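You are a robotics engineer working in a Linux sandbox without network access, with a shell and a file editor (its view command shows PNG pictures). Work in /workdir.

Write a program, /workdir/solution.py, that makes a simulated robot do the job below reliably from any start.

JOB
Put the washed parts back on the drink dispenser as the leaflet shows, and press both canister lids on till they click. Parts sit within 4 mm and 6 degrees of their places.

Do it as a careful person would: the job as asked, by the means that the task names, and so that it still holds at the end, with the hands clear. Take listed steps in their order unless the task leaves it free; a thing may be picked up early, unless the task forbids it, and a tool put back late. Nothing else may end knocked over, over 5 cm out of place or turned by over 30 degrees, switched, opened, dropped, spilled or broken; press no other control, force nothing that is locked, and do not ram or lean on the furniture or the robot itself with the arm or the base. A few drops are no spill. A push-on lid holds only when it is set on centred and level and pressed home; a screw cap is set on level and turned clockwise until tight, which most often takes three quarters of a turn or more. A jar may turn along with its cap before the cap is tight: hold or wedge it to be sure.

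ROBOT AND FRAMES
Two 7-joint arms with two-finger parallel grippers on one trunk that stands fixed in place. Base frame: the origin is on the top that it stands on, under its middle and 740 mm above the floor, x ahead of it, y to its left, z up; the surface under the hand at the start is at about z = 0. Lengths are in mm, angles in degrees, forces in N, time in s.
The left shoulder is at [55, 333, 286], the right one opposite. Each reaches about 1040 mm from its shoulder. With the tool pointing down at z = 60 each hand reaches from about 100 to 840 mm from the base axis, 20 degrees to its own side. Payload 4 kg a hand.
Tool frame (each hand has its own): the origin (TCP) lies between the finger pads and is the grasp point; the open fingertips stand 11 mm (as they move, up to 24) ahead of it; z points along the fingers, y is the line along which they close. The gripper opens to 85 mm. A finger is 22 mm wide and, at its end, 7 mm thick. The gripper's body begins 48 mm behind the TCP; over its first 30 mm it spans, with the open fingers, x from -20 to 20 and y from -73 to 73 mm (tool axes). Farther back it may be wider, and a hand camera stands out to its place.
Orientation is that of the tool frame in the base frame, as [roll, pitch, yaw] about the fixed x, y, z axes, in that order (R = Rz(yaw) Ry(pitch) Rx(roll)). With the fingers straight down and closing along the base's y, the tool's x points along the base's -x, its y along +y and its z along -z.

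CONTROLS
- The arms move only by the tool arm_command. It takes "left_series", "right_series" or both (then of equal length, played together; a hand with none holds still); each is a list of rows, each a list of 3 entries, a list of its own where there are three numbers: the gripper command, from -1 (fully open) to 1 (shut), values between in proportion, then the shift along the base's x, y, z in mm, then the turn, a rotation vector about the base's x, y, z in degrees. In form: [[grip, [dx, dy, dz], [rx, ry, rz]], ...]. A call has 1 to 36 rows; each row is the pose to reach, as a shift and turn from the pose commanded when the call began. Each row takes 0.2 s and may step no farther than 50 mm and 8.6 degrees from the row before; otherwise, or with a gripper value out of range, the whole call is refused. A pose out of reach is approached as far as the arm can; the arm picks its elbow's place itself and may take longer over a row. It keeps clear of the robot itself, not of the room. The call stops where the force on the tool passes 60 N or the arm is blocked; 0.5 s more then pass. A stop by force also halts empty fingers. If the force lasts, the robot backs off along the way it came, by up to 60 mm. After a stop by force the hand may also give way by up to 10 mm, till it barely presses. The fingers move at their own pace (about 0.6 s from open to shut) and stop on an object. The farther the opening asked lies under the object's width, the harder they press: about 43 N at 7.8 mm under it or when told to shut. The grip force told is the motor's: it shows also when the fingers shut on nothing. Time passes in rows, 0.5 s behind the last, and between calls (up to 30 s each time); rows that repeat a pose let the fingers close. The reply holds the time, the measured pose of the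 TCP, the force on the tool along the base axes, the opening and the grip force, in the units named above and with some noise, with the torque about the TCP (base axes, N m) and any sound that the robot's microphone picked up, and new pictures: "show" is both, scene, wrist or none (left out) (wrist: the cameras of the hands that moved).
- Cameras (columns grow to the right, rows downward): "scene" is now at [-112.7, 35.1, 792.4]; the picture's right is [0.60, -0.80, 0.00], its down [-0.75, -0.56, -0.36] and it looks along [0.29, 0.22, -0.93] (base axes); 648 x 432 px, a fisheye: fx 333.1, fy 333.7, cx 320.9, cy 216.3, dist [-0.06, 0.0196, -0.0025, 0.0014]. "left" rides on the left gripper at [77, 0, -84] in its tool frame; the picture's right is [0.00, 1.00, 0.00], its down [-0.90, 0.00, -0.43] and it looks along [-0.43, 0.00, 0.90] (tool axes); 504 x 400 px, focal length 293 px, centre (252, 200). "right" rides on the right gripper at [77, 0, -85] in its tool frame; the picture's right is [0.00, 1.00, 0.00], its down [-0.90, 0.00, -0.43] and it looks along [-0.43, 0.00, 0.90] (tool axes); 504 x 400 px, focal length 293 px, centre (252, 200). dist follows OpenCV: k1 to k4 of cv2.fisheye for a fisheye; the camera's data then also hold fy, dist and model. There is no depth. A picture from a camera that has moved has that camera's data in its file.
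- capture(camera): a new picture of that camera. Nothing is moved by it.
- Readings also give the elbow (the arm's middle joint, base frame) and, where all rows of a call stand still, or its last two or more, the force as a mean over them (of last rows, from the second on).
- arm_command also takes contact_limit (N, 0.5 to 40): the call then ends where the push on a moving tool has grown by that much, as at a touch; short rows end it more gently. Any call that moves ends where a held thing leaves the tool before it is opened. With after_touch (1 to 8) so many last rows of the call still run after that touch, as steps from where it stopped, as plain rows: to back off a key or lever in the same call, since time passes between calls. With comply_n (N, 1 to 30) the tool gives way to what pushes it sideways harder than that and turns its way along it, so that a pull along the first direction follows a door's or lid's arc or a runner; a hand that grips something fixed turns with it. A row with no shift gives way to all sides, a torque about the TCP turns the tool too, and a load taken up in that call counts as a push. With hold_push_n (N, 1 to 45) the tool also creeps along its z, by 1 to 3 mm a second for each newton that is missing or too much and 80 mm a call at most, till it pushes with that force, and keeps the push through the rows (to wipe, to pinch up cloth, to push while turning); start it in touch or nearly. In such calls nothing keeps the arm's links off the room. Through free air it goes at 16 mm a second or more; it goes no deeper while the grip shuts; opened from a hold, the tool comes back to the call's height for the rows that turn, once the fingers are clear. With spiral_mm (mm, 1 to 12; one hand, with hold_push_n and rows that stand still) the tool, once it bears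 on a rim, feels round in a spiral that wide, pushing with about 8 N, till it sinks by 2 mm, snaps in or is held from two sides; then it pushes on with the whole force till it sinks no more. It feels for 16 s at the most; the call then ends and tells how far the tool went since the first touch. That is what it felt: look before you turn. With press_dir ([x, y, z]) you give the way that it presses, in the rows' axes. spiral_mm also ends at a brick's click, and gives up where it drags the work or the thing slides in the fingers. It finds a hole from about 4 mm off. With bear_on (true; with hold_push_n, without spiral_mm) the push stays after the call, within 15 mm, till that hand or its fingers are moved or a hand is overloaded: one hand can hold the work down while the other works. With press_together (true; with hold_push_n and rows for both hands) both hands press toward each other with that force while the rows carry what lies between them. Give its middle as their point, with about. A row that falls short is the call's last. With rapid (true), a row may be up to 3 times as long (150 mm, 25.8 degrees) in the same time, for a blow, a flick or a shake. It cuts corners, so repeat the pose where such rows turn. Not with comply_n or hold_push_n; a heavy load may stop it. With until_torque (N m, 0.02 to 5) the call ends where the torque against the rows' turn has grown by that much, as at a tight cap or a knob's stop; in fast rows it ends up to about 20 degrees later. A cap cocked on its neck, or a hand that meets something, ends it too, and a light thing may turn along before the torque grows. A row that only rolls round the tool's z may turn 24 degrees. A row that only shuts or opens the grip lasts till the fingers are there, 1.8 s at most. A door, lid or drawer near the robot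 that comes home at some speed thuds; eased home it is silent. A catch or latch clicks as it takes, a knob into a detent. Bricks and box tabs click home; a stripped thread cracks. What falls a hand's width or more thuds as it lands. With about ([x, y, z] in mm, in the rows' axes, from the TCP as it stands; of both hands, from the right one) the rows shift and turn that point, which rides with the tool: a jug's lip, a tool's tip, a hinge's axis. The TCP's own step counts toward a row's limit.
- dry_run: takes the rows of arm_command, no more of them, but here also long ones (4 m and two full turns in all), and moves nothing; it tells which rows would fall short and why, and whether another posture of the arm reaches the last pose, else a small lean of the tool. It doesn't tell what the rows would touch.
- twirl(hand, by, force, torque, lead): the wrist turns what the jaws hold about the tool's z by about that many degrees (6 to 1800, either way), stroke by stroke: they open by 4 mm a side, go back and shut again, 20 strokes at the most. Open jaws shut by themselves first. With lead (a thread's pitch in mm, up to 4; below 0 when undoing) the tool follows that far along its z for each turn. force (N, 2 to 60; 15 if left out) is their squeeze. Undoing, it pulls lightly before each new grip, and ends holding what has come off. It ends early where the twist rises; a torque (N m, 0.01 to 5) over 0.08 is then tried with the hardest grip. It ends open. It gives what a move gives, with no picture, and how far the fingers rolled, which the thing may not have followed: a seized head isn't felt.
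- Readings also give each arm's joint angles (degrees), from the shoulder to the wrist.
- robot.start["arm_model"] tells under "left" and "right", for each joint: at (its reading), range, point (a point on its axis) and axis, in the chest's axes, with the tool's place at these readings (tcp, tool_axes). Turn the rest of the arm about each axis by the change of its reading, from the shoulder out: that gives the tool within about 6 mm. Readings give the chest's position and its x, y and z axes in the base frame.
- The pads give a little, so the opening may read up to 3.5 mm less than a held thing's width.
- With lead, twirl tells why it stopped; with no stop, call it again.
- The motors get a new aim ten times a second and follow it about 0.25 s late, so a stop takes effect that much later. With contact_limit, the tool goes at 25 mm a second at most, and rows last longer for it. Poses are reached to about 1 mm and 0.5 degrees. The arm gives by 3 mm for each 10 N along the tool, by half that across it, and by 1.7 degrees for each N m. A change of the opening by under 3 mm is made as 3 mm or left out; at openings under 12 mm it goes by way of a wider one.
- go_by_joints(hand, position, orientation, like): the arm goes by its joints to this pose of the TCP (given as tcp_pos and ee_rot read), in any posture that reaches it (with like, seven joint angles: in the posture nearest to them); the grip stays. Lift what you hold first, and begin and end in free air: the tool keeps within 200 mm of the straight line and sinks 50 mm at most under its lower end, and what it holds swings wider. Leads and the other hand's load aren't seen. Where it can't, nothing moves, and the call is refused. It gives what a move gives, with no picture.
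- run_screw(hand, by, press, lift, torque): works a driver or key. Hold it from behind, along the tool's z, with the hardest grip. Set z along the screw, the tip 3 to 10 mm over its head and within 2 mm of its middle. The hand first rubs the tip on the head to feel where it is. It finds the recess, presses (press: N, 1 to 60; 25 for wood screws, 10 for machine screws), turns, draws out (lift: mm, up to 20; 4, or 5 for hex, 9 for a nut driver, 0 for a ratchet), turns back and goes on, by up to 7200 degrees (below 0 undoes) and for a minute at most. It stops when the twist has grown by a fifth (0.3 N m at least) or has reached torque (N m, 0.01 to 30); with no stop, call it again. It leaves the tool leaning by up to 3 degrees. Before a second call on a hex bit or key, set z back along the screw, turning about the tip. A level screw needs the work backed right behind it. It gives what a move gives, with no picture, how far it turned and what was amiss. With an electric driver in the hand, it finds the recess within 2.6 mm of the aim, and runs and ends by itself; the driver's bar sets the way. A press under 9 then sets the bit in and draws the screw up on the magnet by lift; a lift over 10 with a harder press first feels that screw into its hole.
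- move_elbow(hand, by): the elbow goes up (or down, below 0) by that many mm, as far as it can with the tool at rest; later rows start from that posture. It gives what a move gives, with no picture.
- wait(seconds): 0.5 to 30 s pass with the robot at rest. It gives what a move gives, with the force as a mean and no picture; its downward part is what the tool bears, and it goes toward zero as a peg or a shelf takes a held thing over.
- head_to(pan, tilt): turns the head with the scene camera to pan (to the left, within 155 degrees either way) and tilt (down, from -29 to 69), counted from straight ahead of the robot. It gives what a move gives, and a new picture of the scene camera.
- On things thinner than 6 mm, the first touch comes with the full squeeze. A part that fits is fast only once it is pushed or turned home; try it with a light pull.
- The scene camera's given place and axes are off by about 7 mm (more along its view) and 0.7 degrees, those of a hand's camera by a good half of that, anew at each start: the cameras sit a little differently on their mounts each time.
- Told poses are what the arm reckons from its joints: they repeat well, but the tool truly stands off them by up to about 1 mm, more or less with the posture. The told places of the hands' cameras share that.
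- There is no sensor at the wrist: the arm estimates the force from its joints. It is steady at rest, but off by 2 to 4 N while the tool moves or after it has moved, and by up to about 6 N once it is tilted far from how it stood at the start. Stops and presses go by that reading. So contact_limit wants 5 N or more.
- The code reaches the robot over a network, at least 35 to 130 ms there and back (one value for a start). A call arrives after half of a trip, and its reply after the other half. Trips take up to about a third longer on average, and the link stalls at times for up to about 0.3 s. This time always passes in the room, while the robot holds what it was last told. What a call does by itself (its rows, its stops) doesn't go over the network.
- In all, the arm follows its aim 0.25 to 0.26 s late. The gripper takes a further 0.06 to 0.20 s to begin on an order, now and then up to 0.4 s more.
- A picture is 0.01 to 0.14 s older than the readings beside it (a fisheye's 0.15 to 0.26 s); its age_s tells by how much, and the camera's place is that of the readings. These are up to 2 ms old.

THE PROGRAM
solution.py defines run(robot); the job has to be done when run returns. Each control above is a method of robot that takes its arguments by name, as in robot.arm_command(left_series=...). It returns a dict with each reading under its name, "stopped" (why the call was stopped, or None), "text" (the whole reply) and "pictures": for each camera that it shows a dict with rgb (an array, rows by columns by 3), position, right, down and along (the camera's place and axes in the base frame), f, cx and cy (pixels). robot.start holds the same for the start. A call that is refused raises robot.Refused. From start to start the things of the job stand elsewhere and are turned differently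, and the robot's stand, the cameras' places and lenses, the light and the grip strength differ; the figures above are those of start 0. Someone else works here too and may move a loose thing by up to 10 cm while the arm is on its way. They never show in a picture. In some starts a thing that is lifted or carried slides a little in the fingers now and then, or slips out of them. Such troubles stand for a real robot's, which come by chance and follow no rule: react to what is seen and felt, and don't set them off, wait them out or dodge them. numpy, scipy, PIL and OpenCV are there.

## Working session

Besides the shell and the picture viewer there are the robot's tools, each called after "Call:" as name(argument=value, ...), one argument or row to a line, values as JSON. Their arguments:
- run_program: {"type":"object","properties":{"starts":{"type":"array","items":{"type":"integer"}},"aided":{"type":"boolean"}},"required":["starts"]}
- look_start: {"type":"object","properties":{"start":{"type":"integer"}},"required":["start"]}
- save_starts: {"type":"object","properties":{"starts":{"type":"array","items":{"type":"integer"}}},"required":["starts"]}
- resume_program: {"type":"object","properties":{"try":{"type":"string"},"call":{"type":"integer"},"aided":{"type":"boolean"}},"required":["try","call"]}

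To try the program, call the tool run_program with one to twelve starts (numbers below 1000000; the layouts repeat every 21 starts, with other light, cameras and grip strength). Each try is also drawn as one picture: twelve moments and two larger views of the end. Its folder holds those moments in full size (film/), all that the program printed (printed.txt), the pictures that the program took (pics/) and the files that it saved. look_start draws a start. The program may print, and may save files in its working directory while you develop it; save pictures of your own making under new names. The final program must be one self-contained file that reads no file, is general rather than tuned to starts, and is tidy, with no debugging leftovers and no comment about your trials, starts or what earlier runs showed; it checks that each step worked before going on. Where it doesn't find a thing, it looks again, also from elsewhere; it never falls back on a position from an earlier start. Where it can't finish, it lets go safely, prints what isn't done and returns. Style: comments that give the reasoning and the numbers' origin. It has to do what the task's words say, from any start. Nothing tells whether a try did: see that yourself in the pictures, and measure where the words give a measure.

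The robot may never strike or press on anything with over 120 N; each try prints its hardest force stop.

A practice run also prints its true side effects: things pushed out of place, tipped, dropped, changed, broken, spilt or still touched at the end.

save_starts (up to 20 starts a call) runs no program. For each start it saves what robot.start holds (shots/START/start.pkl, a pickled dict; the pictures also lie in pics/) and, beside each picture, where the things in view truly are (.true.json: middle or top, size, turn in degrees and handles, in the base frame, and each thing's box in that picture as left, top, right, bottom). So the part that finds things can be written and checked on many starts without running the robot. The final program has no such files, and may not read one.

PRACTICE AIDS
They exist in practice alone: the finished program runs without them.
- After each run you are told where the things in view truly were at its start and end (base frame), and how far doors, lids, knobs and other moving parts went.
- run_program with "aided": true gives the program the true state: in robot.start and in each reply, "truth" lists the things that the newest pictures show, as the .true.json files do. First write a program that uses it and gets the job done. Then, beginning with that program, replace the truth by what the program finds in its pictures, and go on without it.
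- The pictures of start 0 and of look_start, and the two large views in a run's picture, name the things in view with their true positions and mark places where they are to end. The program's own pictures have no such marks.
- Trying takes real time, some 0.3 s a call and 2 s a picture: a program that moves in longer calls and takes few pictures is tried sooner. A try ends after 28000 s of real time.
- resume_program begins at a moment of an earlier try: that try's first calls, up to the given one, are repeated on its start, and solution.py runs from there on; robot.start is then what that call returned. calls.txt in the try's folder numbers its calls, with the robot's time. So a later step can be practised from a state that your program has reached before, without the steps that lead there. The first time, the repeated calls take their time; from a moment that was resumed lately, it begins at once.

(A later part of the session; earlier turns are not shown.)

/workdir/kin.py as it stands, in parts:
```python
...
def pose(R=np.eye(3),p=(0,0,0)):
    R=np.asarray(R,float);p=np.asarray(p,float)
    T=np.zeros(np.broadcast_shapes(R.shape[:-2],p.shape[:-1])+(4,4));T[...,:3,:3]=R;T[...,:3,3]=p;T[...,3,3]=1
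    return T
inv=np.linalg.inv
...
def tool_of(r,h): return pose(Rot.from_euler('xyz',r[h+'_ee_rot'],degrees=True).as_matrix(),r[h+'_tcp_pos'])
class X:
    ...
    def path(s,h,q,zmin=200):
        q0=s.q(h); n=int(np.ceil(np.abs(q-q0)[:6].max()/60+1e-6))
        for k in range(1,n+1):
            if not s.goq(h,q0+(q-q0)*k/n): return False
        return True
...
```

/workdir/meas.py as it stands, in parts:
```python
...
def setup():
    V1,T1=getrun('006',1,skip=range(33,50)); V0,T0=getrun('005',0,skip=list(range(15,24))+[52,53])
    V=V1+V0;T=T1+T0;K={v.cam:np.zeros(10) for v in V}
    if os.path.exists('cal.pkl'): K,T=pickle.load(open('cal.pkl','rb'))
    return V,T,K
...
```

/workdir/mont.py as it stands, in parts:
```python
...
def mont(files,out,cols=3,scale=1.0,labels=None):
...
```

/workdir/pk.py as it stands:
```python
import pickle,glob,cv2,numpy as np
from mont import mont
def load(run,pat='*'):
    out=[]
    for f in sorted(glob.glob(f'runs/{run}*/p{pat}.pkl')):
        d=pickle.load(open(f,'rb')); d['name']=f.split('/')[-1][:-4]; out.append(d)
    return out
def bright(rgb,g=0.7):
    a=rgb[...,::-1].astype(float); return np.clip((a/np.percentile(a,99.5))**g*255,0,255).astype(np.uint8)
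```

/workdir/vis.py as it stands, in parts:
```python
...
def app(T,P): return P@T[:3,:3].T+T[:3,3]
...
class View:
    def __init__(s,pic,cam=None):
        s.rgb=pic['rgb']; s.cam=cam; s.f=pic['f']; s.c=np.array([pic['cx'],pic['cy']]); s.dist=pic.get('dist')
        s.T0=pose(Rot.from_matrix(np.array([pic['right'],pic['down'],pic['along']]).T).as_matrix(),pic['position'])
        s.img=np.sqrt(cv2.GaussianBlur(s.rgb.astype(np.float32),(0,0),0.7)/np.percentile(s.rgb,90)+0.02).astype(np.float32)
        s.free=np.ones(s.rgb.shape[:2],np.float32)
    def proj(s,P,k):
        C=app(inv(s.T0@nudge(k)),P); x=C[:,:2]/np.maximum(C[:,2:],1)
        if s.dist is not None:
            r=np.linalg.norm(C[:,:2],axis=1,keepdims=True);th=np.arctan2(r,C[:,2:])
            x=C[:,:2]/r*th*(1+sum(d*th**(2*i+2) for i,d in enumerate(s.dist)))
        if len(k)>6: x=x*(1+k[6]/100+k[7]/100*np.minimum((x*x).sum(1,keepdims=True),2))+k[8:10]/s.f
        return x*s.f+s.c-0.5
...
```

View /workdir/v/a.png

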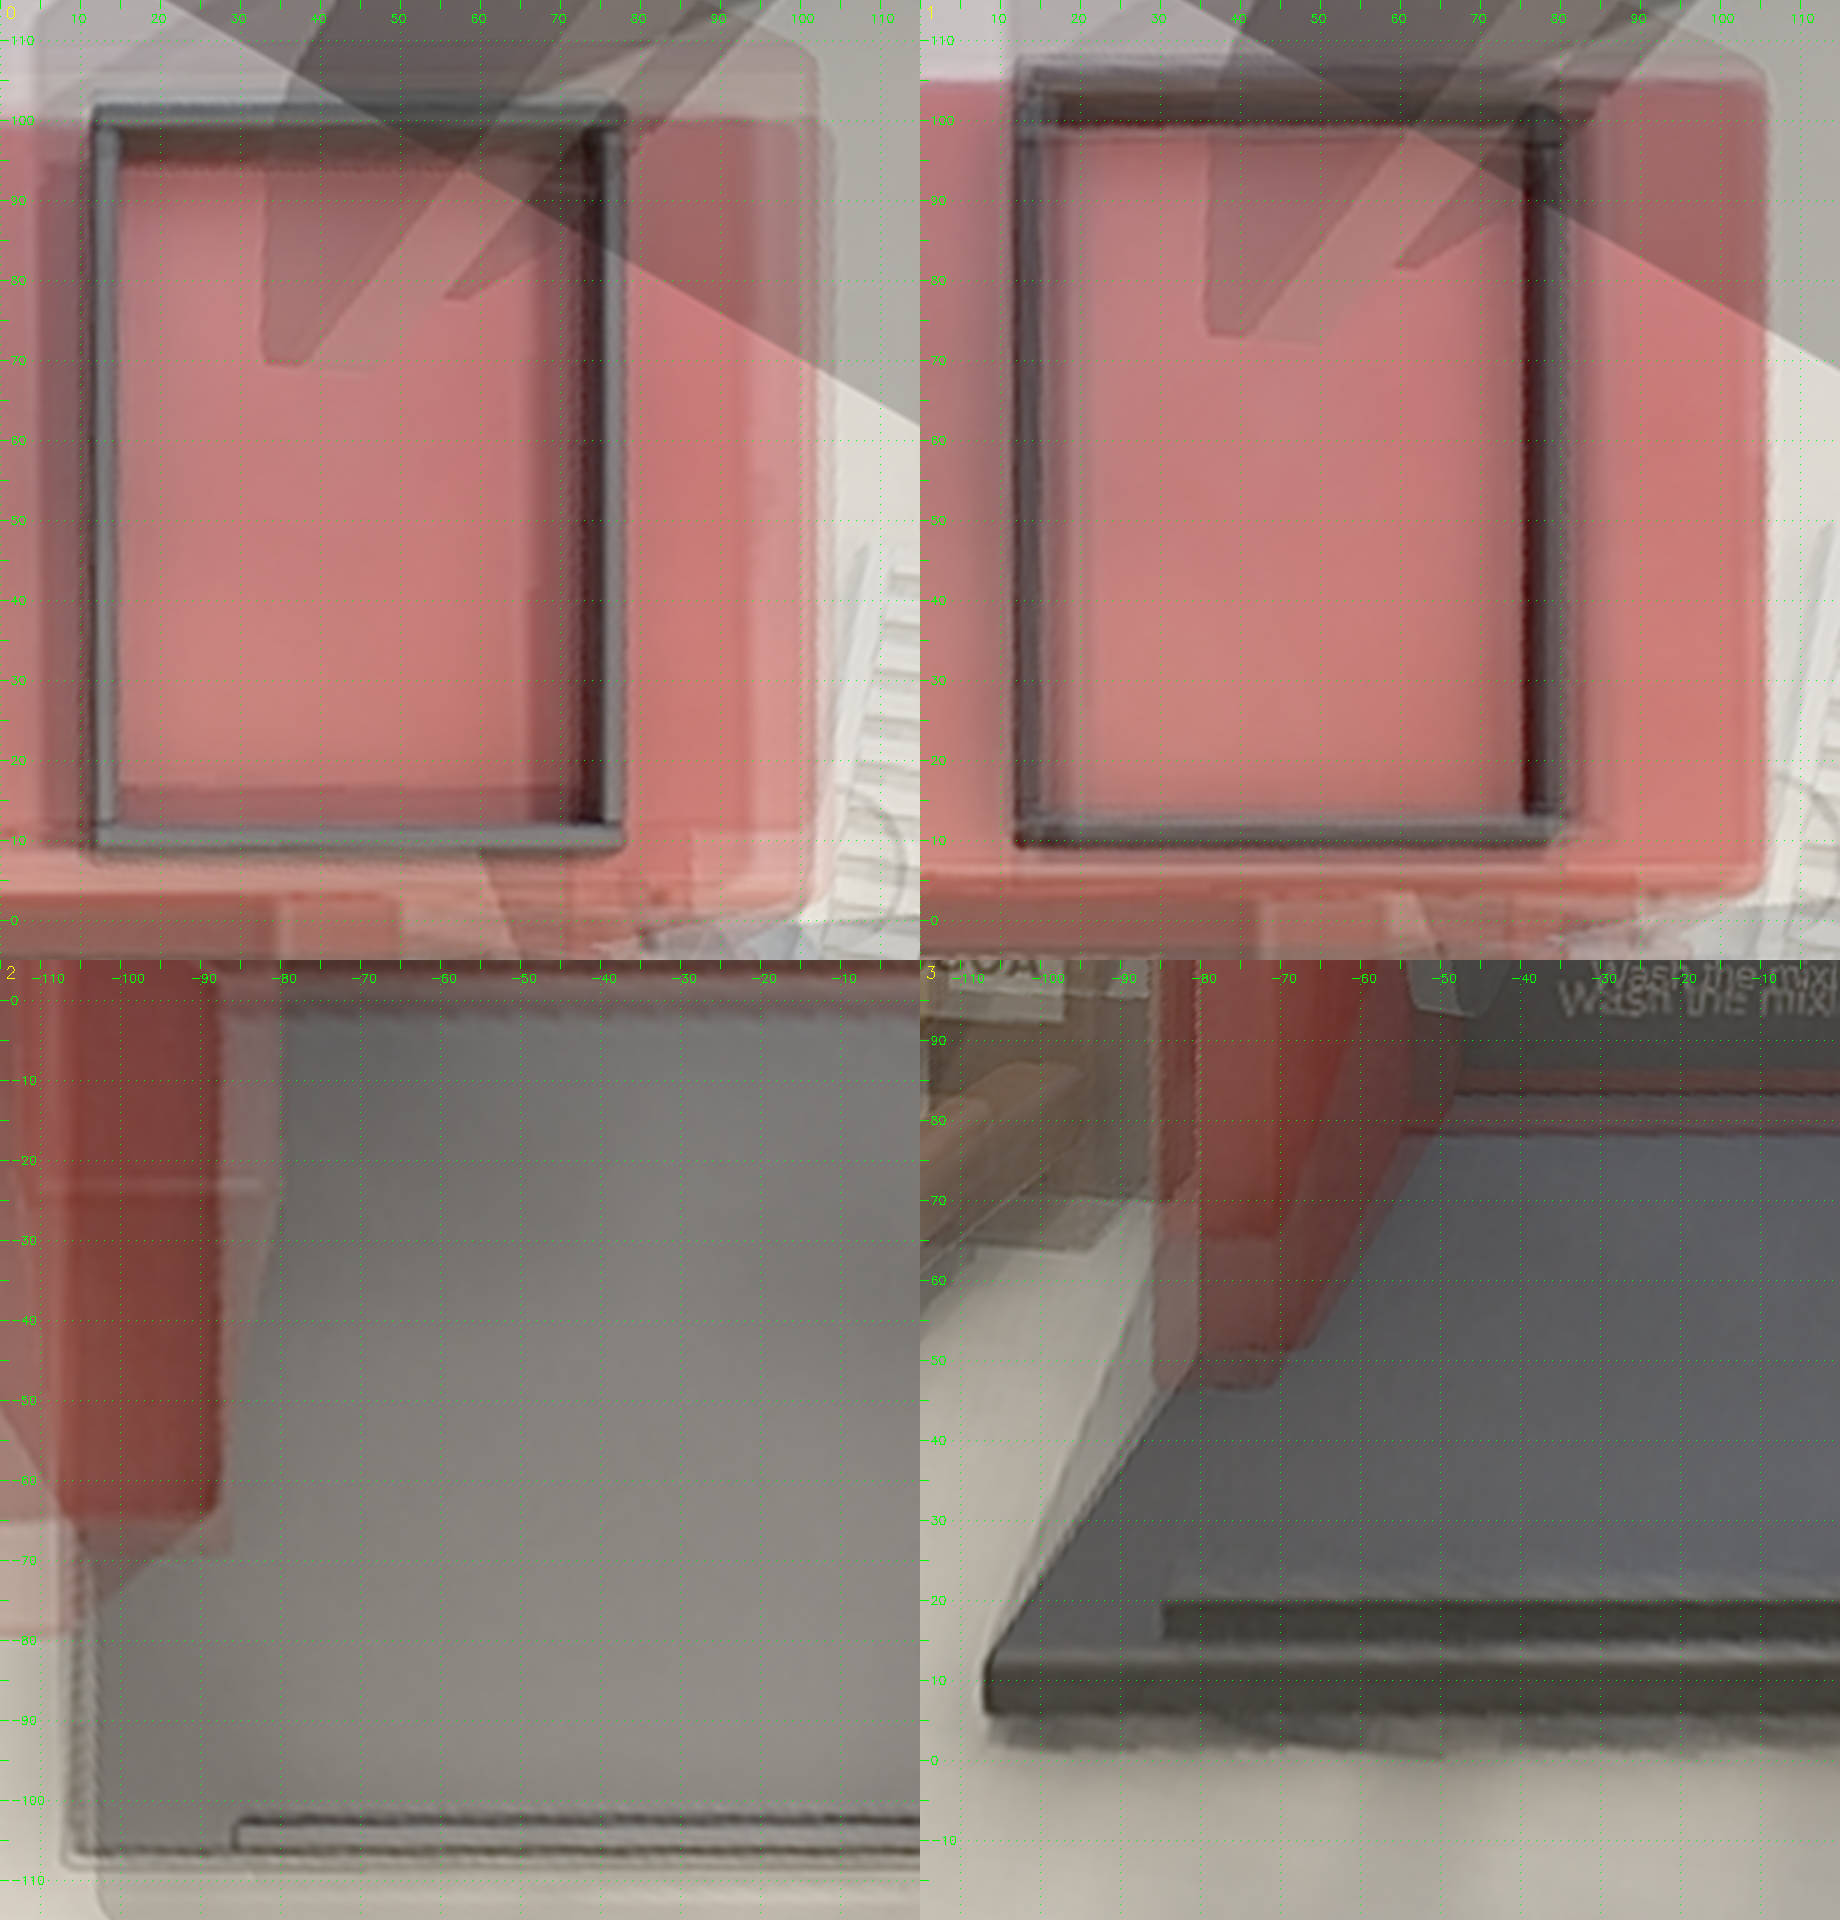

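```bash
cd /workdir; cat > /tmp/m4.py <<'E'
import sys; sys.path.insert(0,'/workdir')
from meas import *
V,T,K=setup()
L={d['name'][:4]:d for d in load('006')}
def ortho(d,Tf,z,x0,x1,y0,y1,s=3,plane='z',grid=20):
    v=View(d['pic']);k=K.get('006'+d['cam'],np.zeros(10))
    xs=np.arange(x0,x1,1/s);ys=np.arange(y1,y0,-1/s);X,Y=np.meshgrid(xs,ys)
    P=np.c_[X.ravel(),Y.ravel(),X.ravel()*0+z]
    if plane=='y': P=P[:,[0,2,1]]
    if plane=='x': P=P[:,[2,0,1]]
    im=cv2.remap(bright(v.rgb,0.5),*v.proj(app(Tf,P),k).reshape(X.shape+(2,)).astype(np.float32).transpose(2,0,1),cv2.INTER_CUBIC)
    for x in range(int(np.ceil(x0/grid))*grid,int(x1),grid):
        u=int((x-x0)*s); cv2.putText(im,str(x),(u-10,42),0,.4,(0,255,0)); im[::6,u]=(0,255,0)
    for y in range(int(np.ceil(y0/grid))*grid+grid,int(y1),grid):
        u=int((y1-y)*s); cv2.putText(im,str(y),(10,u+4),0,.4,(0,255,0)); im[u,::6]=(0,255,0)
    return im
o=[]
for n,pl,z in (('p035','y',0),('p036','x',0),('p037','x',0),('p039','x',0),('p036','x',-55),('p041','x',60)):
    d=L[n];Tf=tool_of(d['r'],'right'); print(app(inv(Tf),np.array(d['pic']['position'])))
    o.append(ortho(d,Tf,z,-110,110,-240,40,plane=pl))
mont(o,'v/a.png',3,1)
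D=pose(np.eye(3),[450,-80,0])
mont([ortho(L[n],D,0,-850,900,-600,650,s=.55,grid=100) for n in ('p042','p043','p044')]+[ortho(L['p033'],D,0,-850,900,-600,650,s=.55,grid=100)],'v/b.png',2,1)
E
time python3 /tmp/m4.py
```

```text
[  1.7 260.5 -80.3]
[-259.7    0.9  -79.9]
[-259.7    1.   -80.5]
[-259.6    0.9  -80. ]
[-259.7    0.9  -79.9]
[259.6  -2.3 -80.8]
real	0m2.198s
user	0m2.702s
sys	0m0.504s
```

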